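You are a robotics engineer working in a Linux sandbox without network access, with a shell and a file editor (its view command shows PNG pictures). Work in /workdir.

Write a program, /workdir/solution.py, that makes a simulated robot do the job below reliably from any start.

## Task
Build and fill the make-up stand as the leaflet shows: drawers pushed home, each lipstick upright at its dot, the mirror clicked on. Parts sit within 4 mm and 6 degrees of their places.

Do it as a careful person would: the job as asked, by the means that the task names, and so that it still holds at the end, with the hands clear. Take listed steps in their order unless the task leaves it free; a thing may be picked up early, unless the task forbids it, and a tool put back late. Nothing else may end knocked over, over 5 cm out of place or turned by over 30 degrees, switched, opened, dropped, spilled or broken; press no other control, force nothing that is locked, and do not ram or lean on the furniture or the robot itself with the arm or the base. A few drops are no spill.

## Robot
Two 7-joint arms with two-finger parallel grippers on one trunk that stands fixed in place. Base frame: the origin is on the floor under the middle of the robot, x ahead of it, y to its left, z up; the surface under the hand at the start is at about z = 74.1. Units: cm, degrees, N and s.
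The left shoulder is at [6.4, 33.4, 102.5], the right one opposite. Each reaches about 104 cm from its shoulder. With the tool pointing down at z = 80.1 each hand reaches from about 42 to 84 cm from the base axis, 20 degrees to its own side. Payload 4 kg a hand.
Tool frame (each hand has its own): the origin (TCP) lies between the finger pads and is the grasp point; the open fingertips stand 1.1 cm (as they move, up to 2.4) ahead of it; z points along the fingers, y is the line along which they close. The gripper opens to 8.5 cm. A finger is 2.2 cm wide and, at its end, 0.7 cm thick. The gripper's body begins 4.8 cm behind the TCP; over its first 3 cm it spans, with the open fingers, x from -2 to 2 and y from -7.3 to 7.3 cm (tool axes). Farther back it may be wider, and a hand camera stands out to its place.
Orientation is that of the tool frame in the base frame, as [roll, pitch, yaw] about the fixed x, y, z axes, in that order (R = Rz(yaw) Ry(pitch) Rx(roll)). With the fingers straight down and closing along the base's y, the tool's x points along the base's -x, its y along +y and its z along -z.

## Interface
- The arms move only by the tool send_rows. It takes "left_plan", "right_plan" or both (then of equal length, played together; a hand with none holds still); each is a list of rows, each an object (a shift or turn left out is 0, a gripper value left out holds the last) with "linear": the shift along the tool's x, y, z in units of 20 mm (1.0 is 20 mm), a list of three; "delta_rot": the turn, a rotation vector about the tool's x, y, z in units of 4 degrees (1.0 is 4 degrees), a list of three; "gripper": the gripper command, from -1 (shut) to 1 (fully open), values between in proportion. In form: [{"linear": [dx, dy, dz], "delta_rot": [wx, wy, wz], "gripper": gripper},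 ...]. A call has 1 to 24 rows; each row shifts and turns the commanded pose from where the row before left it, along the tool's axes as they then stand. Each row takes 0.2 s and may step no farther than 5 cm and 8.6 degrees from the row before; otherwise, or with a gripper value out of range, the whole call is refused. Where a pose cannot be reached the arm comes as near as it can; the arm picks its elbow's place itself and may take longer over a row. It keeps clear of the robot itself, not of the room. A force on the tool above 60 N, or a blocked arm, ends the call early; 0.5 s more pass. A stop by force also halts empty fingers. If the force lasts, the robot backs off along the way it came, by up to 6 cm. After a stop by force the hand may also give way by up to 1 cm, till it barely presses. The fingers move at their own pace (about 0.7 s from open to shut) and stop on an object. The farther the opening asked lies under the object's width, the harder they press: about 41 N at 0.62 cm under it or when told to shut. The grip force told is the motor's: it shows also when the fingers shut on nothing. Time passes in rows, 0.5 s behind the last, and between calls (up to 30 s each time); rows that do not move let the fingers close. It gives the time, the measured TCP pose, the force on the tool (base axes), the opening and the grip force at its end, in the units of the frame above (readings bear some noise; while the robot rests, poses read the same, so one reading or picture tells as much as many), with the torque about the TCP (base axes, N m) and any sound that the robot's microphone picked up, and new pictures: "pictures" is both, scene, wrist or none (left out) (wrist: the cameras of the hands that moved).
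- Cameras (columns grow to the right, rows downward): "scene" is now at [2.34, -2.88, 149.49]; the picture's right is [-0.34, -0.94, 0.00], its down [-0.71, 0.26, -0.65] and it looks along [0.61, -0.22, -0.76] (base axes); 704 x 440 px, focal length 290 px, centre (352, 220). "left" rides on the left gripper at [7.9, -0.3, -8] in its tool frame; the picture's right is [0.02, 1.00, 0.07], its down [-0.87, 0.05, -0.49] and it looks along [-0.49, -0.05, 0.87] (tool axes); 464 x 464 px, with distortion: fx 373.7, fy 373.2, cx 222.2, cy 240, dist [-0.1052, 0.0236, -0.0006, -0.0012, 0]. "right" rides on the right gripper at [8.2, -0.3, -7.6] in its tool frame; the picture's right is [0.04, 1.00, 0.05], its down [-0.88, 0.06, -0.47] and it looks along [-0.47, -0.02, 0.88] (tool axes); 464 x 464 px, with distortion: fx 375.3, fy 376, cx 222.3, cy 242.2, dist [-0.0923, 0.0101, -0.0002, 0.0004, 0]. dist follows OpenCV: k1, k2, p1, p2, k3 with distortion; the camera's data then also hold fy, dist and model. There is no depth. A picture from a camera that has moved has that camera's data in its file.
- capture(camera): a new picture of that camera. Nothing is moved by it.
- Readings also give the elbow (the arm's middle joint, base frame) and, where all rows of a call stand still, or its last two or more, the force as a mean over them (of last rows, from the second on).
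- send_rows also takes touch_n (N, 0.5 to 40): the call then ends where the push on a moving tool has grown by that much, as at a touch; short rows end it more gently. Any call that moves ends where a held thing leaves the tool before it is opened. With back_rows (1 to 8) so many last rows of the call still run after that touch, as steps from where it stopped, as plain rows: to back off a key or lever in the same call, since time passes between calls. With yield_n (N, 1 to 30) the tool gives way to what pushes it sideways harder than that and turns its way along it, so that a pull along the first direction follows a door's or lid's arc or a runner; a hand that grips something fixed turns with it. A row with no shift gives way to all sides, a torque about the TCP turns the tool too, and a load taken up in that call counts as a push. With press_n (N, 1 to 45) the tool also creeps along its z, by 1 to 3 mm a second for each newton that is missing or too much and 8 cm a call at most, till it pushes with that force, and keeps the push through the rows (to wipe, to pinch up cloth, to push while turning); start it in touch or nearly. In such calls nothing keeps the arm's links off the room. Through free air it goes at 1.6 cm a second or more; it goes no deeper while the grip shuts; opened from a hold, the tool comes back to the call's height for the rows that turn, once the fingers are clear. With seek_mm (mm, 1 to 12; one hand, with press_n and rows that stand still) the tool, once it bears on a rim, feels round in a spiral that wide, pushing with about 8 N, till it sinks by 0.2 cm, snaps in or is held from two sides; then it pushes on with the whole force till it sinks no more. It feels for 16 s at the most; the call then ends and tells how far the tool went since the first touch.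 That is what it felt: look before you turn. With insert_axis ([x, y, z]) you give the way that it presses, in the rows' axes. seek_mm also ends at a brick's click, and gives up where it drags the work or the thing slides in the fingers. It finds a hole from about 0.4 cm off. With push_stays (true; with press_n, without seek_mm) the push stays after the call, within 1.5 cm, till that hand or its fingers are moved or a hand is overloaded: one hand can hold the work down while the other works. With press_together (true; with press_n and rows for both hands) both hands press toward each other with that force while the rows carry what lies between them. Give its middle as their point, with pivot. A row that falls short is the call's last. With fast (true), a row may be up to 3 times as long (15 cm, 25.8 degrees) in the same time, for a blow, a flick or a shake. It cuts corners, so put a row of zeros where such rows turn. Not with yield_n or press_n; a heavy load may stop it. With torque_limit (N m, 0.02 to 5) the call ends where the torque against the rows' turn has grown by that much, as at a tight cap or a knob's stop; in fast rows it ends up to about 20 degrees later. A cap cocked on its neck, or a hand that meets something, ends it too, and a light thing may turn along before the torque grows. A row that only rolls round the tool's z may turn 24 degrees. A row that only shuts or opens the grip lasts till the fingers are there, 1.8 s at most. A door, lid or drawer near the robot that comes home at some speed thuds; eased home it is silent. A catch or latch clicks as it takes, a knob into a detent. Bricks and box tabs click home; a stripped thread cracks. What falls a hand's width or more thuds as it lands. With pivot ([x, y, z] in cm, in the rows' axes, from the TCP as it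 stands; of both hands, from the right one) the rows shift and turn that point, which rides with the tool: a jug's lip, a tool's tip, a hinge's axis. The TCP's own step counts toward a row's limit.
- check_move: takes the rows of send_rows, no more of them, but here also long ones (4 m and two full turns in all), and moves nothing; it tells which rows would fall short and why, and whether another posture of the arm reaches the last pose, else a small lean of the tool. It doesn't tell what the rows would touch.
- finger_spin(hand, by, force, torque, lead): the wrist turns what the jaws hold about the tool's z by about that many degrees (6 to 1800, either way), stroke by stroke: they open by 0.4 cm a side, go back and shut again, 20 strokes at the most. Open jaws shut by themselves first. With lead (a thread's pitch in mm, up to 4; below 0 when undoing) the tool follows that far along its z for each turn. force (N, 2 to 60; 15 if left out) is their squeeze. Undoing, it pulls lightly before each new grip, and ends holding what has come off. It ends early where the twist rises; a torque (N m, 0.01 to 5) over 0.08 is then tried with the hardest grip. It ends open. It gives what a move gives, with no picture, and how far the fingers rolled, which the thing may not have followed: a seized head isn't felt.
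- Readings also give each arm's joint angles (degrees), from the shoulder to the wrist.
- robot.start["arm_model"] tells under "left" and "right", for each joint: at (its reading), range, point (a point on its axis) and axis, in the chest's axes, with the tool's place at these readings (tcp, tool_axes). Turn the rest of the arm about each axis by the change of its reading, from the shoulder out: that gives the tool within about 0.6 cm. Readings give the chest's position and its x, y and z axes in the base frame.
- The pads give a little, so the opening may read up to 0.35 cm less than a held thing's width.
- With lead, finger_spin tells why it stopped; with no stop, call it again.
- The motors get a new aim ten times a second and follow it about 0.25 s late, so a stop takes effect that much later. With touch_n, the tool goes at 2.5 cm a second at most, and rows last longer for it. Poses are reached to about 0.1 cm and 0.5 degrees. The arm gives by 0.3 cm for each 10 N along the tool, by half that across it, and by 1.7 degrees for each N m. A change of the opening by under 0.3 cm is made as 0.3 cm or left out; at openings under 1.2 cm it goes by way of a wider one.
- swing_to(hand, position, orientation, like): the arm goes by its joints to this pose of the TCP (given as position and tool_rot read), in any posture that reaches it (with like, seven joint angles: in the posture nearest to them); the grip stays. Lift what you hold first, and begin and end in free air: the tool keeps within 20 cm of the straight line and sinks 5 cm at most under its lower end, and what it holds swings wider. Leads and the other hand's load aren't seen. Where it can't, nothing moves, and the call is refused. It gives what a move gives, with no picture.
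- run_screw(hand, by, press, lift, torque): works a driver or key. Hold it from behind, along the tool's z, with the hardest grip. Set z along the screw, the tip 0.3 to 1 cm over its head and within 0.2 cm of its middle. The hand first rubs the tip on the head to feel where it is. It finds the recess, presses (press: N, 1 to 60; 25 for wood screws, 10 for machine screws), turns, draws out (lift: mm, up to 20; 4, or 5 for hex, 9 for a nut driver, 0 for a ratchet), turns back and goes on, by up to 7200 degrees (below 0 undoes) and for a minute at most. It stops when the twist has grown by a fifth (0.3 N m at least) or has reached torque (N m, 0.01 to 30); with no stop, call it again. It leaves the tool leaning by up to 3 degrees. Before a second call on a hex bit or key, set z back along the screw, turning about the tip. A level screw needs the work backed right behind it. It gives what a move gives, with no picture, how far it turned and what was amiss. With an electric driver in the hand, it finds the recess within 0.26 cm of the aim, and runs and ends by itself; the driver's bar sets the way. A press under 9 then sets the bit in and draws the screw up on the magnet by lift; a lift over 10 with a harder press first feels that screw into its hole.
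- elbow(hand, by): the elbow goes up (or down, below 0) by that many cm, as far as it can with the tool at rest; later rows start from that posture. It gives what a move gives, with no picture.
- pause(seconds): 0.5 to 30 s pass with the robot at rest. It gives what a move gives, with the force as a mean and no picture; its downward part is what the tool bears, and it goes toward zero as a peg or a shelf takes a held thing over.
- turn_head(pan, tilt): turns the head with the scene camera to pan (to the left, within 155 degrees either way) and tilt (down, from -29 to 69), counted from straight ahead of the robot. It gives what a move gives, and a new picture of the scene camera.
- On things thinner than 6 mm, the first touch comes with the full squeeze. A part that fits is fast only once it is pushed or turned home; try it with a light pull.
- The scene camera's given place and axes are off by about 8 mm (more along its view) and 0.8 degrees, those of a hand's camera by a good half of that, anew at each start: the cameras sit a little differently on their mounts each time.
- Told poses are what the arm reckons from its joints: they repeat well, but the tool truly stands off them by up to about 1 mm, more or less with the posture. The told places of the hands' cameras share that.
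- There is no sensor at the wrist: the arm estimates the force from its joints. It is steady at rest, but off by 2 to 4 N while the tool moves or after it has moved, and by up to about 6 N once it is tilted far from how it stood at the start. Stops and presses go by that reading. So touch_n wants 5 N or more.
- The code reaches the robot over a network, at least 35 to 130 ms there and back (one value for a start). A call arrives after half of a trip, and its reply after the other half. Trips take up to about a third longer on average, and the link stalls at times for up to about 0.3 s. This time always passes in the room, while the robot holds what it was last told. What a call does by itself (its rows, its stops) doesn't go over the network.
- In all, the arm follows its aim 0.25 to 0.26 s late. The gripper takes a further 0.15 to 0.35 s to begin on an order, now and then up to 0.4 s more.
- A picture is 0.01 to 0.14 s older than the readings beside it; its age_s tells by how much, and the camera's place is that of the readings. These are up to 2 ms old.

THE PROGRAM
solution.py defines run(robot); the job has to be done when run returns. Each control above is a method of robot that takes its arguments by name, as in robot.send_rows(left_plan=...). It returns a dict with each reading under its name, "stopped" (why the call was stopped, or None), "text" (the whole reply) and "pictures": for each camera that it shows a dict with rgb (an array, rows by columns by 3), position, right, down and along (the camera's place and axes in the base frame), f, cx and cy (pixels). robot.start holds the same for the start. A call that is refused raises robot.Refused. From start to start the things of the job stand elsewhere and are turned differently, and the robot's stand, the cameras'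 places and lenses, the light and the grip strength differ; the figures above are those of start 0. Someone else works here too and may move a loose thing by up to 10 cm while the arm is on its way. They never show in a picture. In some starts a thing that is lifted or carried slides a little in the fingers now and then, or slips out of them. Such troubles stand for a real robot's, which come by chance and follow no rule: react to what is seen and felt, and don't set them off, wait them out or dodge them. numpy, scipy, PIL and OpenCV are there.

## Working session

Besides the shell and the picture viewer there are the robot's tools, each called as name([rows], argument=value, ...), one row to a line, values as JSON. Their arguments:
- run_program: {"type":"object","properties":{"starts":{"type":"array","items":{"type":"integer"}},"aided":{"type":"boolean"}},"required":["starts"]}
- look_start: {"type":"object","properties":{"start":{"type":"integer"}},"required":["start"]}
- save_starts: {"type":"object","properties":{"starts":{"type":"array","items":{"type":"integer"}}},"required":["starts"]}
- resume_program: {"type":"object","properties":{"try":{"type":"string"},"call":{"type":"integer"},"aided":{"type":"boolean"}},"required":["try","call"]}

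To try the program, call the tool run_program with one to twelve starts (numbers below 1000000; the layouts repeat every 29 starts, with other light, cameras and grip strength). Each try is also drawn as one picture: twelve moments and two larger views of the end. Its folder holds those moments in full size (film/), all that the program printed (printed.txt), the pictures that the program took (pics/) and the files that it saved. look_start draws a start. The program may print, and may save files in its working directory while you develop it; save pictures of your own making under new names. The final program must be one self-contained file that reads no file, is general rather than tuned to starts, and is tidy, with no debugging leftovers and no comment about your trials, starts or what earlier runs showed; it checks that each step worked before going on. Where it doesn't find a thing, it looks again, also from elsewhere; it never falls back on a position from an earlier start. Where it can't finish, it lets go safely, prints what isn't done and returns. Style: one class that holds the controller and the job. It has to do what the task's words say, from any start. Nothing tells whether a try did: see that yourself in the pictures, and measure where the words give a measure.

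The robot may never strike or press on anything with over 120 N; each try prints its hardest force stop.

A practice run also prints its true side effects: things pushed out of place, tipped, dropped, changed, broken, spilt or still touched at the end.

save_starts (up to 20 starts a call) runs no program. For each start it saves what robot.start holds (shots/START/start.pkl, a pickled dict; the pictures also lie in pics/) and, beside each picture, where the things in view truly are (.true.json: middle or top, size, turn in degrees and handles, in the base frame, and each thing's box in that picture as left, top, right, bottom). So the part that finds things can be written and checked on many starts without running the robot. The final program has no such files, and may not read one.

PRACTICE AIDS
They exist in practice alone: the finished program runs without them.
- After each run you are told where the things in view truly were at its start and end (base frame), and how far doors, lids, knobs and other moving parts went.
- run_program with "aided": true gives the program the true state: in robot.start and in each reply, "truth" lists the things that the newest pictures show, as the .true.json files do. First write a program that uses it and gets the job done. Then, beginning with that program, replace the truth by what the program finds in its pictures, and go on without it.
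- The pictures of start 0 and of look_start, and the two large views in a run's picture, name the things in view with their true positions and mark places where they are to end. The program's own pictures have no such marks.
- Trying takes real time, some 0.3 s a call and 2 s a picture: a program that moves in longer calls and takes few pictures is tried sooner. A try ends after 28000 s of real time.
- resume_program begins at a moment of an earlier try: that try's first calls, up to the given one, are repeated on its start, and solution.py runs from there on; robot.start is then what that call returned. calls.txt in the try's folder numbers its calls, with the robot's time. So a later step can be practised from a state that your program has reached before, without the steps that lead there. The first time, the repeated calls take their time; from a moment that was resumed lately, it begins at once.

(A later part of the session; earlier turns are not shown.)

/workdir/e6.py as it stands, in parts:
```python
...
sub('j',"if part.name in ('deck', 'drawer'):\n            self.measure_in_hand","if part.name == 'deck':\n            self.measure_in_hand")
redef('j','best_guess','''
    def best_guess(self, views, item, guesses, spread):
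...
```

```bash
cd /workdir && sed -i '3d' e6.py && sed -i "s/redef('j','best_guess'/redef('h','best_guess'/" e6.py && cp -r src src_050 && python e6.py && python build.py && cat src/f_move.py src/h_hold.py src/i_plan.py
```

```text
2493 lines


# ---------------------------------------------------------------- the controller and the job

ATTEMPTS = 7  # at each step
WIDE_OPEN = 8.5
TALLEST = 13.  # of the parts
STAND_OFF = 7.  # from how far back the hand closes in on a part
HOVER = 3.5  # how high above its seat a part is measured; it may hang lower in the fingers than is known
IN_STAND = np.array([.15, .15, .15, 2, 2, 2])  # how far a pose may be off: three shifts and three turns
ARM_ERROR = np.array([.06, .06, .06, .1, .1, .1])
HANDOVER = 22.  # what passing a part from hand to hand costs, against strained joints and tight gaps
DRAWN_OUT, ON_LEDGE, AT_MOUTH = 14.4, 13.2, 12.1  # how far from home a drawer is clear of the base, the deck and the uprights
NUDGE = 6.  # how far a thing is pushed that cannot be gripped where it lies
RELEASES = (3., 5.)  # how far from home a drawer may be let go
LEDGES = (.5, 1.4, 3., 5.45, 7.3, 8.1, 10.1)  # the heights of the things on which a part may come to lie
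FOUND = .43  # edge support times colour match from which a thing counts as seen
SURE = .5  # edge support from which a measurement counts
GAZES = np.array([turn(Z, bearing) @ turn(X, -90 - dip) @ turn(Z, roll)  # ways for a camera to face
                  for bearing in range(0, 360, 20) for dip in (25, 40, 57, 75) for roll in range(0, 360, 30)])


class StandBuilder:
    def __init__(self, robot):
        self.robot, self.state = robot, robot.start
        self.troubles = RuntimeError, LookupError, ValueError, robot.Refused
        self.aims = {hand: self.tool(hand) for hand in SIDES}
        self.mounts = {hand: Record(pose=pose(), told=inverse(self.tool(hand)) @ told_camera(robot.start['pictures'][hand]))
                       for hand in SIDES}
        self.parks = {hand: shift(44, 44 * side, 108) @ FINGERS_DOWN for hand, side in SIDES.items()}
        self.kinds = all_kinds()
        self.scale, self.height = 1., 74.  # of the kit and of the table; both are measured in the survey
        self.things = []  # all that has been found
        self.stand = []  # the parts that sit in their places
        self.holders = np.zeros((0, 3))  # points on the dark rack, block and plate that the parts come in
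        self.places = []
        self.pushes = []  # the poses of the shut fingers on a drawer's knob
        self.table = self.margins = None  # maps of the table top, and of how far each cell lies within its usable part
        self.bounds = np.zeros((1, 3))  # the edges of the area that the robot and the job take up
        self.awkward = []  # hands, each with a pose that it could not get to
        self.lost = []  # things that have to be found again
        self.heard, self.dots_read = '', False
        self.base = self.way = self.plan = None

    # ------------------------------------------------------------ moving

    def tool(self, hand):
        axes = Rotation.from_euler('xyz', self.state[hand + '_tool_rot'], degrees=True).as_matrix()
        return pose(self.state[hand + '_position'], axes)

    def opening(self, hand):
        return self.state[hand + '_opening']

    def joints(self, hand):
        return np.array(self.state[hand + '_joint angles'])

    def held(self, hand):
        return [item for item in self.things if item.hand == hand]

    def where(self, item):
        return self.tool(item.hand) @ item.pose if item.hand else item.pose

    def play(self, paths, opening=None, **options):
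        """Leads hands through lists of poses; tells whether they were stopped as the options ask."""
        count, plans = max(map(len, paths.values())), {}
        grip = {} if opening is None else {'gripper': float(np.clip(2 * opening / WIDE_OPEN - 1, -1, 1))}
        for hand, path in paths.items():
            path = [self.aims[hand]] + path + path[-1:] * (count - len(path))
            plans[hand + '_plan'], self.aims[hand] = rows_through(path, **grip), path[-1]
        for first in range(0, count, 24):
            self.state = self.robot.send_rows(**{key: rows[first:first + 24] for key, rows in plans.items()}, **options)
            self.heard += str(self.state.get('heard', ''))
            if self.state['stopped'] or any(apart(path[:first + 24][-1], self.tool(hand))[0] > 4 for hand, path in paths.items()):
                break
        log_play(self, paths, opening, options)  #D
        for hand in paths:
            distance, angle = apart(self.aims[hand], self.tool(hand))
            if self.state['stopped'] or 'press_n' in options or distance > .6 or angle > 2.5:
                self.aims[hand] = self.tool(hand)
        if self.state['stopped'] and (not options or 'left the tool' in self.state['stopped']):
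            raise RuntimeError(self.state['stopped'].split(';')[0])
        return bool(self.state['stopped'])

    def move(self, hand, *stops, step=2., **options):
        """Short straight moves that end at rest."""
        return self.play({hand: straight([self.aims[hand], *stops], step) + [stops[-1]]}, **options)

    def set_opening(self, hand, opening):
        self.play({hand: [self.aims[hand]] * 2}, opening)

    def obstacles(self, without=()):
        """Points on all that stands on the table; a panel in the rack leans aside for a finger, so it counts as thinner."""
        clouds = [self.holders]
        for item in excluding(self.things, without):
            give = .33 * (item.name in PANELS) * len(excluding([item], self.stand))
            clouds += [] if item.hand else [apply(item.pose, item.shape.skin - item.shape.normals * [give, give, 0])]
        return np.vstack(clouds)

    def hand_points(self, hand):
        """Points on a hand and on what it holds."""
        return np.vstack([apply(self.tool(hand), hand_shape(round(self.opening(hand), 1), True).skin)]
                         + [apply(self.where(item), item.shape.skin) for item in self.held(hand)])

    def clearance(self, body, frames, points, enough):
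        """The least distance of a shape, at any of the poses, from the points and from the table.
        Until all parts are found, they may stand anywhere on it."""
        centres = np.array([apply(frame, body.centre) for frame in frames])
        reach, floor = body.radius + enough, self.height + TALLEST * (not self.stand)
        points = points[((points > centres.min(0) - reach) & (points < centres.max(0) + reach)).all(1)]
        return min(min(gap_to(body, frame, points, enough), apply(frame, body.corners)[..., 2].min() - floor) for frame in frames)

    def room(self, hand, tool, points, enough=3.):
        """The clearance of a hand as it is now, with what it holds, at a tool pose."""
        load = [(hand_shape(round(self.opening(hand), 1)), tool)] + [(item.shape, tool @ item.pose) for item in self.held(hand)]
        return min(self.clearance(body, [frame], points, enough) for body, frame in load)

    def arm_gap(self, hand, tools):
        """How near an arm and its load come to the other arm and its load, or to crossing it, at any of the tool poses."""
        def balls(side, poses):
            loads = [np.c_[apply(tool @ item.pose, spread_out(item.shape.corners.reshape(-1, 3), 10)), np.ones(10)]
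                     for item in self.held(side) for tool in poses]
            return np.vstack([arm_balls(side, poses)] + loads)

        other = self.tool(OTHER[hand])
        return min(ball_gap(balls(hand, tools), balls(OTHER[hand], [other])), *SIDES[hand] * (wrists(tools) - wrists(other))[:, 1])

    def overreach(self, tools):
        """How far each tool pose takes hand or wrist out to where there may be a wall or, low down, somebody's things."""
        points = np.array([np.asarray(tools)[:, :3, 3], wrists(tools)])
        beyond = (points[..., :2] @ self.bounds[:, :2].T + self.bounds[:, 2]).max(2)
        return (beyond - np.interp(points[..., 2] - self.height, (22, 30), (3, 10))).max(0, initial=0)

    def strain(self, hand, tools, spare=2.):
        """A cost for each tool pose: for joints near their limits, a spinning wrist, overreach and a wrist that comes near
        the other shoulder; infinite out of reach."""
        margin = ease(hand, tools)
        spin = abs(posture(hand, tools)[:, 6] - self.joints(hand)[6])
        costs = .02 * np.maximum(28 - margin, 0) ** 2 + .02 * spin + .25 * self.overreach(tools) ** 2
        costs += 3 * np.maximum(23 - norm(wrists(tools) - shoulder(OTHER[hand]), axis=1), 0)
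        costs += sum(40 * np.exp(-norm((tools - tool) * [2, 2, 2, .1], axis=(1, 2)) ** 2) for side, tool in self.awkward if side == hand)
        return np.where((margin > spare) & (wrists(tools)[:, 0] > 18), costs, np.inf)

    def plan_travel(self, hand, goal, shunning, feasible=lambda path: True):
        """The lowest feasible way to a pose that keeps clear of everything on the table and, if shunning, of the other arm."""
        start, points, best = self.aims[hand], self.obstacles(), (30, None)
        if shunning:
            points = np.vstack([points, self.hand_points(OTHER[hand])])
        rooms = np.array([self.room(hand, end, points) for end in (start, goal)])
        climbs = (0, .5, 1) if self.held(hand) else (1,)  # the share of the height that is gained at once
        for back, rise, lean, climb in itertools.product((0, 9), (0, 3, 6, 10, 15, 21, 28), (0, 25), climbs):
            first, last = (drawn_in(hand, end @ shift(z=-back)) if back else end for end in (start, goal))
            level = min(max(first[2, 3], last[2, 3]) + rise, self.height + 38)
            stops = [shift(z=share * max(level - end[2, 3], 0)) @ end for end, share in ((first, climb), (last, 1))]
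            stops = [drawn_in(hand, pose(stop[:3, 3], (turn(Y, -lean) @ stop)[:3, :3])) for stop in stops]
            path = route(hand, self.joints(hand), [start, first, stops[0]], [stops[1], last, goal]) + [goal]
            fault = drawbacks = max(-ease(hand, path).min(), 0) + max(self.overreach(path).max() - self.overreach([start, goal]).max(), 0)
            if shunning:
                fault = drawbacks = drawbacks + max(min(self.arm_gap(hand, [start, goal]), 0) - self.arm_gap(hand, path), 0)
            for tool in straight([start] + path, 2.3):
                if fault < best[0]:
                    ways = norm(tool[:3, 3] - [start[:3, 3], goal[:3, 3]], axis=1)
                    wanted, sag = min(2.5, *(rooms - .4 + .1 * ways)), min(1.5, *.15 * ways) * len(self.held(hand))
                    fault = max(fault, drawbacks + 20 * (wanted - self.room(hand, shift(z=-sag) @ tool, points)))
            if fault < best[0] and feasible(path):
                best = fault, path
            if best[0] <= 2 + back:
                break
        log('travel fault', hand, best[0], *(['ease', ease(hand, best[1]).min(), posture(hand, best[1])[ease(hand, best[1]).argmin()].round(), ease(hand, best[1]).argmin(), len(best[1]), 'over', self.overreach(best[1]).max()] if best[1] else []), start, goal) if best[0] > 2 else None  #D
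        if not best[1] or rooms[1] < .1:
            raise RuntimeError(f'there is no free way for the {hand} arm')
        return best[1]

    def cross(self, hand, goal, later, yielding):
        """Takes a hand to a pose stretch by stretch, with the elbow kept up, as the plan supposes."""
        def feasible(poses):
            rows = rows_through([self.aims[hand]] + poses[::-1 - len(poses) // 24][::-1])
            return 'fall short' not in self.robot.check_move(**{hand + '_plan': rows})['text']

        shunning, flipped = yielding or self.held(OTHER[hand]), self.joints(hand)[5] < 0
        path = self.plan_travel(hand, goal, shunning)
        if not shunning and self.arm_gap(hand, path + list(later)) < 5:
            self.park(OTHER[hand])
        if not feasible(path):
            log('TANGLED', hand, self.joints(hand), goal)  #D
            if not shunning:
                self.park(OTHER[hand])
            path = self.plan_travel(hand, goal, shunning, feasible)
        for stretch in np.array_split(np.array(path), 1 + len(path) // 12):
            laboured = self.held(hand) and norm((stretch[:, :3, 3] - shoulder(hand))[:, :2], axis=1).max() > 80
            self.move(hand, *stretch, step=1. if laboured else 4.7)
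            distance, angle = apart(self.tool(hand), stretch[-1])
            if not flipped and abs(posture(hand, stretch)[-1] - self.joints(hand))[3:].max() > 30:
                log('ELBOW', hand, self.joints(hand).round(), posture(hand, stretch)[-1].round())  #D
                self.state = self.robot.elbow(hand=hand, by=20)
            if distance > .8 or angle > 2.5 or self.joints(hand)[5] < 0 and not flipped:
                log('ASTRAY', hand, distance, angle, self.joints(hand).round(), goal)  #D
                raise RuntimeError(f'the {hand} arm did not follow its way')
        if distance > .25:
            self.aims[hand] = self.tool(hand)

    def travel(self, hand, goal, later=(), yielding=False):
        """Moves through free air; unless this arm is yielding, the other makes way for it and for the poses that come later."""
        if self.joints(hand)[5] < 0:  # a flipped wrist is bent back high above the table
            log('UNFLIP', hand, self.joints(hand).round())  #D
            self.cross(hand, tool_in_posture(hand, np.r_[0, 10, 0, 110, self.joints(hand)[4:] * [1, 0, 1] - 30 * Y]), (), yielding)
            self.play({hand: swept(hand, self.joints(hand), np.r_[self.joints(hand)[:5], 35, self.joints(hand)[6]])})
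        self.awkward.append((hand, goal))  # until the hand is there
        self.cross(hand, goal, later, yielding)
        self.awkward.pop()

    def park(self, hand):
        """Takes an arm out of the way, and unwinds its shoulder if that has turned round."""
        if apart(self.tool(hand), self.parks[hand])[0] > 2:
            self.travel(hand, self.parks[hand], yielding=True)
        if abs(self.joints(hand)[0]) > 100:
            log('UNWIND', hand, self.joints(hand))  #D
            with contextlib.suppress(self.robot.Refused):
                self.state = self.robot.swing_to(hand=hand, position=self.state[hand + '_position'],
                                                 orientation=self.state[hand + '_tool_rot'],
                                                 like=posture(hand, [self.tool(hand)])[0].tolist())
                self.aims[hand] = self.tool(hand)
            log('UNWOUND', hand, self.joints(hand), self.tool(hand), self.state['text'][:300])  #D

    def park_both(self):
        hands = sorted(SIDES, key=lambda side: len(self.held(side)))
        with contextlib.suppress(RuntimeError):  # the other arm may have to go first
            self.park(hands[0])
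        for hand in hands[::-1]:
            self.park(hand)

    # ------------------------------------------------------------ measuring

    def measure(self, views, items, spreads, riders=()):
        """Fits things to close views, as the first view's arm reckons, and returns the support of each.
        The riders are fixed to the last thing, and help to place it if it is the base."""
        carrier = items[-1]
        seats = [inverse(carrier.pose) @ rider.pose for rider in riders]

        def edges_of(item):
            for rider, seat in zip(riders, seats):
                rider.pose = carrier.pose @ seat
            helpers = sightings(views, riders if item is self.base else (), self.things)
            return sightings(views, [item], self.things) + [riding(seen, item) for seen in helpers]

        free = [(item, self.spread(item, spread), item.pose) for item, spread in zip(items, spreads)]
        for item, spread, _ in free:
            search(edges_of(item), item, spread, lambda seen: leverage(seen, placed(seen.subject, seen.view)))
        errors = [(view.error, ARM_ERROR, pose()) for view in views[1:]]
        for tolerances in ((3, 2, 1.5), (1.2, 1, .8, .8)):
            adjust(sum(map(edges_of, items), []), free + errors, tolerances)
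        shares = [support(edges_of(item))[0] for item in items]
        log('measure', *[w for (i, _, p), s in zip(free, shares) for w in (i.name, s, difference(p, i.pose))], *[difference(pose(), v.error.pose) for v in views[1:]])  #D
        log_fit(self, items[0].name.split()[0], views, items)  #D
        return shares

    def best_guess(self, views, item, guesses, spread):
        """Puts a thing at the guess that the views bear out best. The first has the benefit of the doubt, and a held thing
        cannot gain by slipping out of sight."""
        trials, others, expected = [], excluding(self.things, [item]), 1.
        for guess in guesses:
            item.pose = guess
            if not trials or not self.overlaps(item, others):
                result = fit(item, views, self.spread(item, spread), others)
                expected += result.amount * bool(item.hand and not trials)
                weight = result.amount / (result.amount + 8) * min(result.amount / expected, 1) ** .5
                trials.append((result.support * weight + .04 * (not trials), item.pose))
        item.pose = max(trials, key=first_of)[1]

    def landmark(self):
        """The part by which the whole stand is placed: the deck once it is on, else the base."""
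        return [part for part in self.stand if part.name in ('base', 'deck')][-1]

    def measure_at_stand(self, views, items, spreads, doubt=1):
        """Measures things together with the stand, and returns the support of each."""
        landmark, before = self.landmark(), [part.pose for part in self.stand + items]
        riders, spread = excluding(self.stand, items + [landmark]), [.2 * doubt, .2 * doubt, .05, .1, .1, .8 * doubt]
        *shares, share = self.measure(views, items + [landmark], spreads + [spread], riders)
        if share < SURE - .05:
            for part, frame in zip(self.stand + items, before):
                part.pose = frame
            raise RuntimeError('the stand is not where it was')
        for panel in riders if landmark is self.base and self.plan and not self.plan.failures else ():
            result = fit(Record(**vars(panel)), views, [.05, .05, .05, 1, 1, .5], excluding(self.things, [panel]))
            if result.support < .33 and result.amount > 20:
                raise RuntimeError(f'the {panel.name} may have left its slot')
        return shares

    def shift_stand(self, change):
        for part in self.stand:
            part.pose = change @ part.pose

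    def both_views(self, hand, part, up_to=(99, 99, 99)):
        """A picture of a part, up to these limits, by the hand that works on it, and one from the side by the other hand."""
        tool = self.tool(hand)
        points = apply(self.where(part), spread_out(part.shape.skin[(part.shape.skin < up_to).all(1)], 60))
        own_ray = unit(points.mean(0) - (tool @ self.mounts[hand].told)[:3, 3])
        across = (self.where(part) if part.name == 'drawer' else tool)[:3, 1]

        def dislike(rays):
            return 14 * (1 - abs(rays @ across)) + 20 * (rays @ own_ray) ** 2

        views = [self.picture(hand)] + self.look_at(points, 20 + part.shape.radius, dislike, [OTHER[hand]])
        if not self.held(hand) and support(sightings(views, [part], self.things))[1] < 4 * part.shape.radius:
            log('SECOND LOOK', support(sightings(views, [part], self.things))[1])  #D
            views += self.look_at(points, 20 + part.shape.radius, lambda rays: 0, [hand])
        return views

    # ------------------------------------------------------------ planning grips

    def size_grips(self):
        """Gives each grip its tool pose in the part's frame, and keeps those in which only the pads touch the part."""
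        for kind in self.kinds.values():
            sized = []
            for grip in kind.grips:
                width = grip.width * self.scale
                frame = pose(grip.point * self.scale) @ grip.axes @ shift(z=grip.reach - fingertip(width))
                points = apply(inverse(frame), kind.shape.skin)
                beyond = (abs(points[:, 1]) > width / 2 + .06) | (points[:, 2] < -4.2)
                if gap_to(hand_shape(round(width, 1)), pose(), points[beyond], 1) > .25:
                    sized.append(Record(**{**vars(grip), 'width': width, 'frame': frame}))
            kind.grips = sized
        for grip in PUSHES:
            frame = pose(grip.point * self.scale) @ grip.axes @ shift(z=1 - fingertip(0))
            for _ in range(6):
                frame = shift(y=gap_to(hand_shape(0.), frame, self.kinds['drawer'].shape.skin, 9)) @ frame
            self.pushes.append(Record(frame=frame, cost=grip.cost + .002 * grip.lean ** 2))

    def hold_costs(self, hand, tools):
        tilts = np.degrees(np.arccos(np.clip(-tools[:, 2, 2], -1, 1)))
        near = (tilts < 72) & (norm(wrists(tools) - shoulder(hand), axis=1) < UPPER_ARM + FOREARM)
        costs = np.full(len(tools), np.inf)
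        if near.any():
            costs[near] = self.strain(hand, tools[near]) + .002 * tilts[near] ** 2
        return costs

    def holds(self, part, hand, places, grip):
        """The ways for a hand to reach a part with one grip at any of the places, the cheapest first."""
        turns = self.kinds[part.name].turns
        poses = (np.array(places)[:, None] @ turns).reshape(-1, 4, 4)
        costs = self.hold_costs(hand, poses @ grip.frame) + grip.cost / 2
        return [Record(hand=hand, grip=grip, pose=poses[i], place=i // len(turns), turned=turns[i % len(turns)], cost=costs[i])
                for i in np.argsort(costs) if costs[i] < np.inf]

    def fit_hand(self, part, frame, grip, points, rises=(0, 2.5, 5)):
        """What it costs to have the hand on a part at a pose, and the opening to come and go with."""
        tool = frame @ grip.frame
        shut = self.clearance(hand_shape(round(grip.width, 1)), [shift(z=rise) @ tool for rise in rises], points, 1.5)
        best = -1., None
        for play in (1.2, .7, .35, .27, .17) if shut > .08 else ():
            opening = round(min(grip.width + 2 * play, WIDE_OPEN), 1)
            body, way_in = hand_shape(opening), [tool @ shift(z=-back) for back in (0, 1.5, 3.5, STAND_OFF)]
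            around = self.clearance(body, way_in, points, 1.5)
            own = self.clearance(body, way_in, apply(frame, part.shape.skin), play)
            best = max(best, (min(around, shut, 1.3 * own), opening))
            if around > play:
                break
        return (2.5 / best[0] - 1.6 if best[0] > .08 else np.inf), best[1]

    def best_hold(self, part, holds, points, limit=np.inf, extra=lambda hold: 0.):
        """The cheapest of the holds for which there is room, if it costs less than the limit."""
        best = None
        for hold in holds:
            if hold.cost >= limit:
                break
            hold.cost += extra(hold)
            if hold.cost < limit:
                squeeze, hold.opening = self.fit_hand(part, hold.pose, hold.grip, points)
                hold.cost += squeeze
            if hold.cost < limit:
                best, limit = hold, hold.cost
        return best

    def plan_carry(self, part, places, extra=lambda hold: 0., limit=np.inf):
        """The best way for one hand to take a part to one of the places, or None; extra adds to the cost of the last hold."""
        points, best = self.obstacles([part]), None
        pairs = [(self.holds(part, hand, [part.pose], grip), self.holds(part, hand, places, grip))
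                 for hand in SIDES for grip in self.kinds[part.name].grips]
        for takes, puts in sorted(filter(all, pairs), key=lambda pair: pair[0][0].cost + pair[1][0].cost):
            take = self.best_hold(part, takes, points, limit - puts[0].cost)
            put = take and self.best_hold(part, puts, points, limit - take.cost, extra)
            if put:
                limit = take.cost + put.cost
                best = Record(part=part, take=take, put=put, meeting=None, cost=limit, failures=0)
        log_plan(best, part)  #D
        return best

    def plan_handover(self, part, places, extra=lambda hold: 0., limit=np.inf):
        """The best way to take a part with one hand and put it in one of the places with the other, or None."""
        kind, points, best = self.kinds[part.name], self.obstacles([part]), None
        takes, puts = ([hold for hand in SIDES for grip in kind.grips
                        for hold in [self.best_hold(part, self.holds(part, hand, poses, grip), points, limit - HANDOVER, more)]
                        if hold] for poses, more in (([part.pose], lambda hold: 0.), (places, extra)))
        pairs = [(take, put) for take in takes for put in puts if take.hand != put.hand]
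        for take, put in sorted(pairs, key=lambda pair: pair[0].cost + pair[1].cost):
            cost = take.cost + put.cost + HANDOVER
            for turned in kind.turns[::max(kind.symmetry // 4, 1)] if cost + 6 < limit else ():
                meeting = self.plan_meeting(part, take, put, turned, points)
                if meeting and cost + meeting.cost < limit:
                    limit = cost + meeting.cost
                    best = Record(part=part, take=take, put=put, meeting=meeting, cost=limit, failures=0)
        log_plan(best, part)  #D
        return best

    def plan_meeting(self, part, take, put, turned, points):
        """Where in the air two hands can both hold a part, as the hold of the second; None if they are in each other's way."""
        frames = {take.hand: take.grip.frame, put.hand: turned @ put.grip.frame}
        left, right = (apply(frames[hand], [(0, 0, 1), (0, 0, -6), (0, 0, -16)]) for hand in SIDES)
        if (norm(left - right, axis=1) < [2.4, 5.5, 11.5]).any():
            return None
        giver = np.vstack([apply(frames[take.hand], hand_shape(round(take.grip.width + play, 1), True).skin) for play in (0, 1.2)])
        opening = round(min(put.grip.width + 1.4, WIDE_OPEN), 1)
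        gap = min(gap_to(hand_shape(opening), frames[put.hand] @ shift(z=-back), giver, 2.5) for back in (0, 3, STAND_OFF))
        if gap < .8:
            return None
        level = aligning(left[2] - right[2], Y)
        ahead = apply(level, (left + right)[0] - (left + right)[2])
        level = turn(Y, heading([-ahead[2], ahead[0]])) @ level @ pose(-(left + right)[0] / 2)
        choices = np.array(list(itertools.product((56, 48, 64), (0, -14, 14), (20, 28, 36), (0, -25, 25), (0, -25, -50), (0, -30, 30))))
        poses = np.array([shift(x, y, self.height + z) @ turn(Z, yaw) @ turn(Y, pitch) @ turn(X, roll)
                          for x, y, z, roll, pitch, yaw in choices]) @ level
        costs = sum(self.strain(hand, poses @ frames[hand], 12) for hand in SIDES) + abs(choices - choices[0]) @ [0, .1, .3, .03, .03, .03]
        for index in np.argsort(costs)[:np.isfinite(costs).sum()]:
            bodies = [(part.shape, poses[index])] + [(hand_shape(WIDE_OPEN), poses[index] @ frames[hand]) for hand in SIDES]
            if all(self.clearance(body, [frame], points, 4) > 3.9 for body, frame in bodies):
                return Record(hand=put.hand, grip=put.grip, offered=poses[index], turned=turned, opening=opening,
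                              cost=costs[index] / 2 + 8 / gap - 3.2)
        return None
```

```bash
cd /workdir && cat src/j_put.py
```

```text
    # ------------------------------------------------------------ taking and putting

    def approach(self, part, hold):
        """Brings a hand before a part and takes a close look; tells whether the part lies about as the hold supposes."""
        def poise():
            self.set_opening(hand, hold.opening)
            self.travel(hand, goal @ shift(z=-STAND_OFF), [goal, shift(z=8) @ goal])
            return [self.picture(hand)]

        def from_all_sides():
            from_aside = self.look_round(apply(before, part.shape.centre), 25 + part.shape.radius, 3)
            return poise() + from_aside

        hand, before = hold.hand, part.pose
        goal, upward = self.where(part) @ hold.turned @ hold.grip.frame, abs(self.where(part)[2, :3])
        spread = np.r_[.25, .25, .25, 2, 2, 2] if part.hand else np.r_[.2 - .16 * upward, .3 + 2 * upward]
        views = poise()
        if part.name == 'post' and not part.hand and upward[2] > .9:  # from afar, it doesn't show how it is turned
            self.best_guess(views, part, [before @ turn(Z, wrapped(angle, 90)) for angle in range(0, 90, 9)], spread)
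        elif part.shape.radius > 6 and not part.sunk and not excluding([part], self.loose()):  # shifted lengthwise, it looks alike
            guesses = [before] + [before @ pose(axis * way) for axis in np.eye(3)[upward < .1] for way in np.arange(-10.5, 11)]
            self.best_guess(views, part, guesses, spread)
            if apart(before, part.pose)[0] > .8:
                views = from_all_sides()
                self.best_guess(views, part, guesses, spread)
        elif part.sunk and support(sightings(views, [part], self.things))[1] < 15:  # a brush's head may hide its handle
            views = from_all_sides()
        if self.measure(views, [part], [spread])[0] < SURE - .1 * (self.kinds[part.name].symmetry > 2):
            part.pose = before
            raise RuntimeError(f'the {part.name} is not where it was')
        distance, angle = apart(before, part.pose)
        return distance < .8 and angle < 8

    def grasp(self, part, hold):
        """Closes a hand on the part that it has approached."""
        hand, frame = hold.hand, hold.grip.frame
        part.pose = part.pose @ hold.turned
        goal = self.where(part) @ frame
        lead = self.steer(hand, goal @ shift(z=-4.2), 2 * Z, (hold.opening - hold.grip.width) / 7)
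        if self.move(hand, goal @ lead, touch_n=9) and apart(self.tool(hand), goal)[0] > .5:
            self.move(hand, goal @ shift(z=-STAND_OFF))
            raise RuntimeError(f'the fingers met something on their way to the {part.name}')
        if hold.grip.width > 5:  # a lying panel offers only its edges, so the fingers feel their way down beside them
            self.set_opening(hand, hold.grip.width + .5)
            self.move(hand, goal @ lead @ shift(z=.6), step=.08, touch_n=5)
        self.set_opening(hand, 0)
        if abs(self.opening(hand) + .1 - hold.grip.width) > .35 or self.opening(hand) < .06:
            self.let_go(hand, hold.opening)
            raise RuntimeError(f'the fingers did not close on the {part.name}')
        sliding = difference(frame, inverse(self.where(part)) @ self.tool(hand)) * [1, 0, 1, 0, 1, 0]
        part.pose, part.hand, part.grip = inverse(nudged(frame, sliding)), hand, hold.grip

    def lift(self, part):
        """Lifts a grasped part. So that nothing comes along, it is first righted if it leans in its seat, and in a holder it
        is twisted to and fro. At full stretch the arm may be too weak for it; then it is drawn nearer until it rises."""
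        hand, start, foot = part.hand, self.aims[part.hand], pose(self.where(part)[:3, 3])
        if self.awaited(part) and apart(foot, seat_of(part.place))[0] < .7 and self.where(part)[2, 2] > .95:
            start = foot @ aligning(self.where(part)[:3, 2], Z) @ inverse(foot) @ start
            self.move(hand, start, step=.1, touch_n=15)
        twists = [foot @ shift(z=rise) @ turn(Z, 4 * np.sin(21 * rise)) @ inverse(foot) @ start
                  for rise in np.arange(0, 1.15 * part.sunk + .01, .05)]
        top, nearer = shift(z=part.sunk + 3) @ start, pose(1.5 * unit((shoulder(hand) - start[:3, 3]) * [1, 1, 0]))
        self.play({hand: twists + straight([twists[-1], top], .5)}, touch_n=40)
        part.sunk = 0.
        for _ in range(8):
            if self.tool(hand)[2, 3] < top[2, 3] - .6 and self.room(hand, nearer @ top, self.obstacles()) > .5:
                top = nearer @ top
                self.move(hand, top, step=.5, touch_n=40)
        log_drop(self, part)  #D
        self.check_held(part)

    def fetch(self, plan):
        """Gets a part into the hand that is to put it down."""
        part, hand = plan.part, plan.take.hand
        if not part.hand:
            self.grasp(part, plan.take)
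            self.lift(part)
        if part.hand != plan.put.hand:
            self.check_sag(part)
            self.travel(hand, plan.meeting.offered @ inverse(part.pose))
            self.check_held(part)
            self.measure_in_hand(self.both_views(hand, part), part)
            self.approach(part, plan.meeting)
            self.grasp(part, plan.meeting)
            self.let_go(hand, plan.take.grip.width + 1.2)
            self.check_held(part)
        self.check_sag(part)
        if hand != part.hand:
            self.park(hand)

    def check_sag(self, part):
        if part.name == 'deck':
            self.measure_in_hand([self.picture(part.hand)], part)

    def measure_in_hand(self, views, part, measure=None):
        """Measures a held part, which may have slid down between the pads, and tells whether it was made out.
        If that is in doubt, it may have swung there, or have been moved before the fingers closed."""
        measure = measure or (lambda: self.measure(views, [part], [self.in_hand_spread(part)]))
        before, gripped, pivot = part.pose, inverse(part.grip.frame), pose(part.grip.point * self.scale)
        down = unit(self.tool(part.hand)[2, :3] * [-1, 0, -1])
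        slid = [pose(way * down) @ gripped for way in np.arange(0, 4.1, .8)]
        swung = [before @ pivot @ turn(part.grip.closing, angle) @ inverse(pivot) for angle in range(-35, 36, 7)]
        moved = [pose(way * np.cross(down, Y)) @ gripped for way in np.arange(-8, 8.1, .8) if abs(way) < part.shape.high[:2].max()]
        trials = [(SURE, before)]
        for guesses in (slid, swung + moved):
            if trials[-1][0] < SURE + .1:
                self.best_guess(views, part, [before] + guesses, self.in_hand_spread(part))
                trials.append((measure()[0], part.pose))
        share, part.pose = max(trials, key=first_of)
        return share > SURE

    def check_held(self, part):
        if self.opening(part.hand) < .06:
            raise RuntimeError(f'the {part.name} has slipped out of the fingers')

    def let_go(self, hand, opening):
        self.set_opening(hand, opening)
        for part in self.held(hand):
            part.pose, part.hand = self.where(part), None
        self.move(hand, self.aims[hand] @ shift(z=-STAND_OFF), step=1.2)

    def steer(self, hand, goal, tip, tolerance=.05):
        """Moves to a pose and takes out the arm's lag until a point on the tool is in place; returns the aim's lead."""
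        start, lead = self.aims[hand], pose()
        for _ in range(4):
            if self.move(hand, goal @ lead, step=.7, touch_n=20):
                self.move(hand, start)
                raise RuntimeError(f'the {hand} hand met something')
            miss = difference(self.tool(hand), goal)
            if norm((apply(goal, tip) - apply(self.tool(hand), tip)) * [1, 1, .5]) < tolerance and norm(miss[3:]) < 7 * tolerance:
                break
            lead = nudged(lead, .7 * miss)
        return lead

    def lower(self, part, end, depth, force=14):
        """Lowers a held part into a seat of that depth; returns how far it stops short."""
        hand, goal = part.hand, end @ inverse(part.pose)
        lead = self.steer(hand, shift(z=depth + .3) @ goal, part.pose[:3, 3])
        self.move(hand, shift(z=-.06) @ goal @ lead, step=.22, touch_n=force)
        return self.where(part)[2, 3] - end[2, 3]

    def in_hand_spread(self, part, doubt=1):
        """How far a part may have slid and turned between the pads."""
        closing = part.grip.closing
        return np.r_[.06 + .35 * doubt * (1 - closing), .6 + 3 * doubt * closing]

    def sight(self, part, doubt):
        """Measures a held part against the stand, and the mirror also against its post; tells whether it was made out."""
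        self.check_held(part)
        items, spreads, views = [part], [self.in_hand_spread(part, doubt)], self.both_views(part.hand, part, (99, 99, 3.5))
        if part.name == 'mirror':
            items, spreads = items + [part.place.host.part], spreads + [[.08, .08, .05, 1, 1, 1.5]]
        return self.measure_in_hand(views, part, lambda: self.measure_at_stand(views, items, spreads, doubt))

    def insert(self, part, put):
        """Lowers a held part into its seat in the stand. One that has swung in the fingers is righted and measured anew first."""
        def poise():
            goal = seat_of(part.place) @ put.turned @ inverse(part.pose)
            self.travel(hand, hover @ goal, [goal, goal @ shift(z=-STAND_OFF)])

        hand, depth = part.hand, self.kinds[part.name].depth * self.scale
        above = depth + HOVER + .09 * part.shape.high[:2].max()
        hover = pose(above * Z + .9 * (part.name == 'back panel') * self.base.pose[:3, 1])
        poise()
        for doubt in (1, 2, 3, 2, 1):
            before = part.pose
            if not self.sight(part, doubt):
                continue
            if apart(before, part.pose)[1] > 3.5:
                gap = self.clearance(part.shape, [self.where(part)], self.obstacles(), 1)
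                log('SWUNG', part.name, difference(before, part.pose), gap)  #D
                poise()
                if gap < .3:
                    raise RuntimeError(f'the {part.name} may have brushed the stand')
                continue
            end = seat_of(part.place) @ put.turned
            if self.lower(part, end, depth) > .3:
                self.play({hand: [self.aims[hand]] * 2}, press_n=12, seek_mm=4, insert_axis=(-self.aims[hand][2, :3]).tolist())
            self.check_held(part)
            short = self.where(part)[2, 3] - end[2, 3]
            log('short', part.name, short)  #D
            if short < .3 and (depth > TAB * self.scale or not self.sight(part, 1) or self.seated(part)):
                return
            self.move(hand, shift(z=above - short) @ self.aims[hand], step=.8)
            self.aims[hand] = self.tool(hand)
        raise RuntimeError(f'the {part.name} does not go in')

    def clicked(self):
        return 'snap' in self.heard or 'click' in self.heard

    def click_on(self, mirror):
        """Presses the held mirror straight down on its pin, harder and harder, until it is heard to click."""
        hand, start, pressed = mirror.hand, self.tool(mirror.hand), np.zeros(3)
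        while not self.clicked() and self.state[hand + '_wrist_force'][2] < 45 and pressed[2] > -7:
            step = (start - self.tool(hand))[:3, 3] * [1, 1, 0] - .35 * Z
            self.move(hand, pose(step) @ self.aims[hand], step=.2)
            pressed += step
        log('press', difference(seat_of(mirror.place), self.where(mirror)), self.state[hand + '_wrist_force'], self.heard)  #D
        sunk = start[2, 3] - self.tool(hand)[2, 3]
        self.move(hand, pose((3 * (not self.clicked()) - sunk) * Z - pressed) @ self.aims[hand], step=.4)
        if not self.clicked():
            raise RuntimeError('the mirror does not click')

    def slide_in(self, drawer, put):
        """Rests the rear of a held drawer on the base and leads it into its bay, one corner after the other, and on as far
        as the hand has room."""
        hand, last, rear = drawer.hand, RELEASES[put.place], shift(y=drawer.shape.high[1])

        def tool_at(out, aside=0., yaw=0., rise=0.):
            slant = rear @ turn(Z, yaw) @ turn(X, -.8) @ inverse(rear)
            return seat_of(drawer.place) @ shift(aside, -out * self.scale, rise) @ slant @ inverse(drawer.pose)

        self.travel(hand, tool_at(DRAWN_OUT, rise=.6), [tool_at(last)])
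        for doubt, side in ((1, 1), (2, -1), (3, 1), (2, -1)):
            if not self.sight(drawer, doubt):
                continue
            self.move(hand, tool_at(ON_LEDGE, rise=.5), step=.5, touch_n=7)
            lead = self.steer(hand, tool_at(ON_LEDGE), (drawer.pose @ rear)[:3, 3], .1)
            entry = (AT_MOUTH + .8, -.3, 5), (AT_MOUTH, -.3, 5), (AT_MOUTH, .3, 5), (AT_MOUTH - .5, .3, 0), (AT_MOUTH - 1, 0, 0)
            self.move(hand, *[tool_at(out, side * aside, side * yaw) @ lead for out, aside, yaw in entry], step=.25, touch_n=15)
            with contextlib.suppress(RuntimeError):
                if self.sight(drawer, 3) and self.misplacement(drawer)[1] > (.4 - AT_MOUTH) * self.scale:
                    self.move(hand, tool_at(last) @ lead, step=.5, touch_n=10)
                    log('slid', difference(seat_of(drawer.place), self.where(drawer)))  #D
                    if self.misplacement(drawer)[1] > -RELEASES[-1] - .7:
                        return
            log('CAUGHT', difference(seat_of(drawer.place), self.where(drawer)))  #D
            self.move(hand, tool_at(ON_LEDGE) @ lead, tool_at(DRAWN_OUT, rise=.6), step=.5, touch_n=15)
        raise RuntimeError('the drawer does not go in')

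    def plan_push(self, drawer):
        """The hand and the pose of its shut fingers, in the drawer's frame, with which to push on the knob."""
        points, options = self.obstacles([drawer]), []
        ends = np.array([seat_of(drawer.place), drawer.pose @ shift(y=-1.5), drawer.pose @ shift(0, -1.5, 4)])
        for push in self.pushes:
            free = self.clearance(hand_shape(0.), ends @ push.frame, points, 1.5)
            options += [(2 * self.strain(hand, ends @ push.frame).max() + push.cost + 2.5 / free, hand, push.frame)
                        for hand in SIDES if free > .25]
        cost, hand, frame = min(options, key=first_of, default=(np.inf, None, None))
        if cost == np.inf:
            raise RuntimeError('no hand reaches the knob')
        return hand, frame

    def push_home(self, drawer):
        """Pushes on a drawer's knob with shut fingers until the drawer meets the back panel."""
        def poise(*later):
            self.set_opening(hand, 0)
            self.travel(hand, drawer.pose @ shift(0, -1.5, 4) @ frame, later)

        hand, frame = self.plan_push(drawer)
        poise(seat_of(drawer.place) @ frame)
        self.look_over(drawer, hand)
        poise()
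        if not self.move(hand, drawer.pose @ shift(y=-1.2) @ frame, touch_n=9):
            home = seat_of(drawer.place)
            self.move(hand, home @ shift(y=.12) @ frame, step=.35, touch_n=7)
            drawer.pose = home @ shift(y=min(difference(home, self.tool(hand) @ inverse(frame))[1], 0))
            self.move(hand, drawer.pose @ shift(y=-1.5) @ frame, step=.7)
        self.move(hand, shift(z=6) @ self.aims[hand])
        self.look_over(drawer, hand)
        if not self.seated(drawer):
            raise RuntimeError('the drawer is not home')

    def look_over(self, part, hand):
        """Measures a part that has been let go in the stand."""
        views = self.both_views(hand, part, (99, -5 if part.name == 'drawer' else 99, 99))
        if self.measure_at_stand(views, [part], [IN_STAND])[0] < SURE:
            raise RuntimeError(f'the {part.name} is not in its place')
        log('PLACED', part.name, self.misplacement(part))  #D

    def misplacement(self, part):
        """The step from where a part's middle belongs to where it is."""
        seat, middle = seat_of(part.place), pose(part.shape.centre)
        nearest = min(self.where(part) @ self.kinds[part.name].turns, key=lambda frame: apart(frame, seat)[1])
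        return self.spread(part, difference(seat @ middle, nearest @ middle))

    def seated(self, part):
        step = self.misplacement(part)
        return norm(np.r_[step[:2], max(step[2], 0)]) < .36 and step[2] > -.6 and norm(step[3:]) < 5
```

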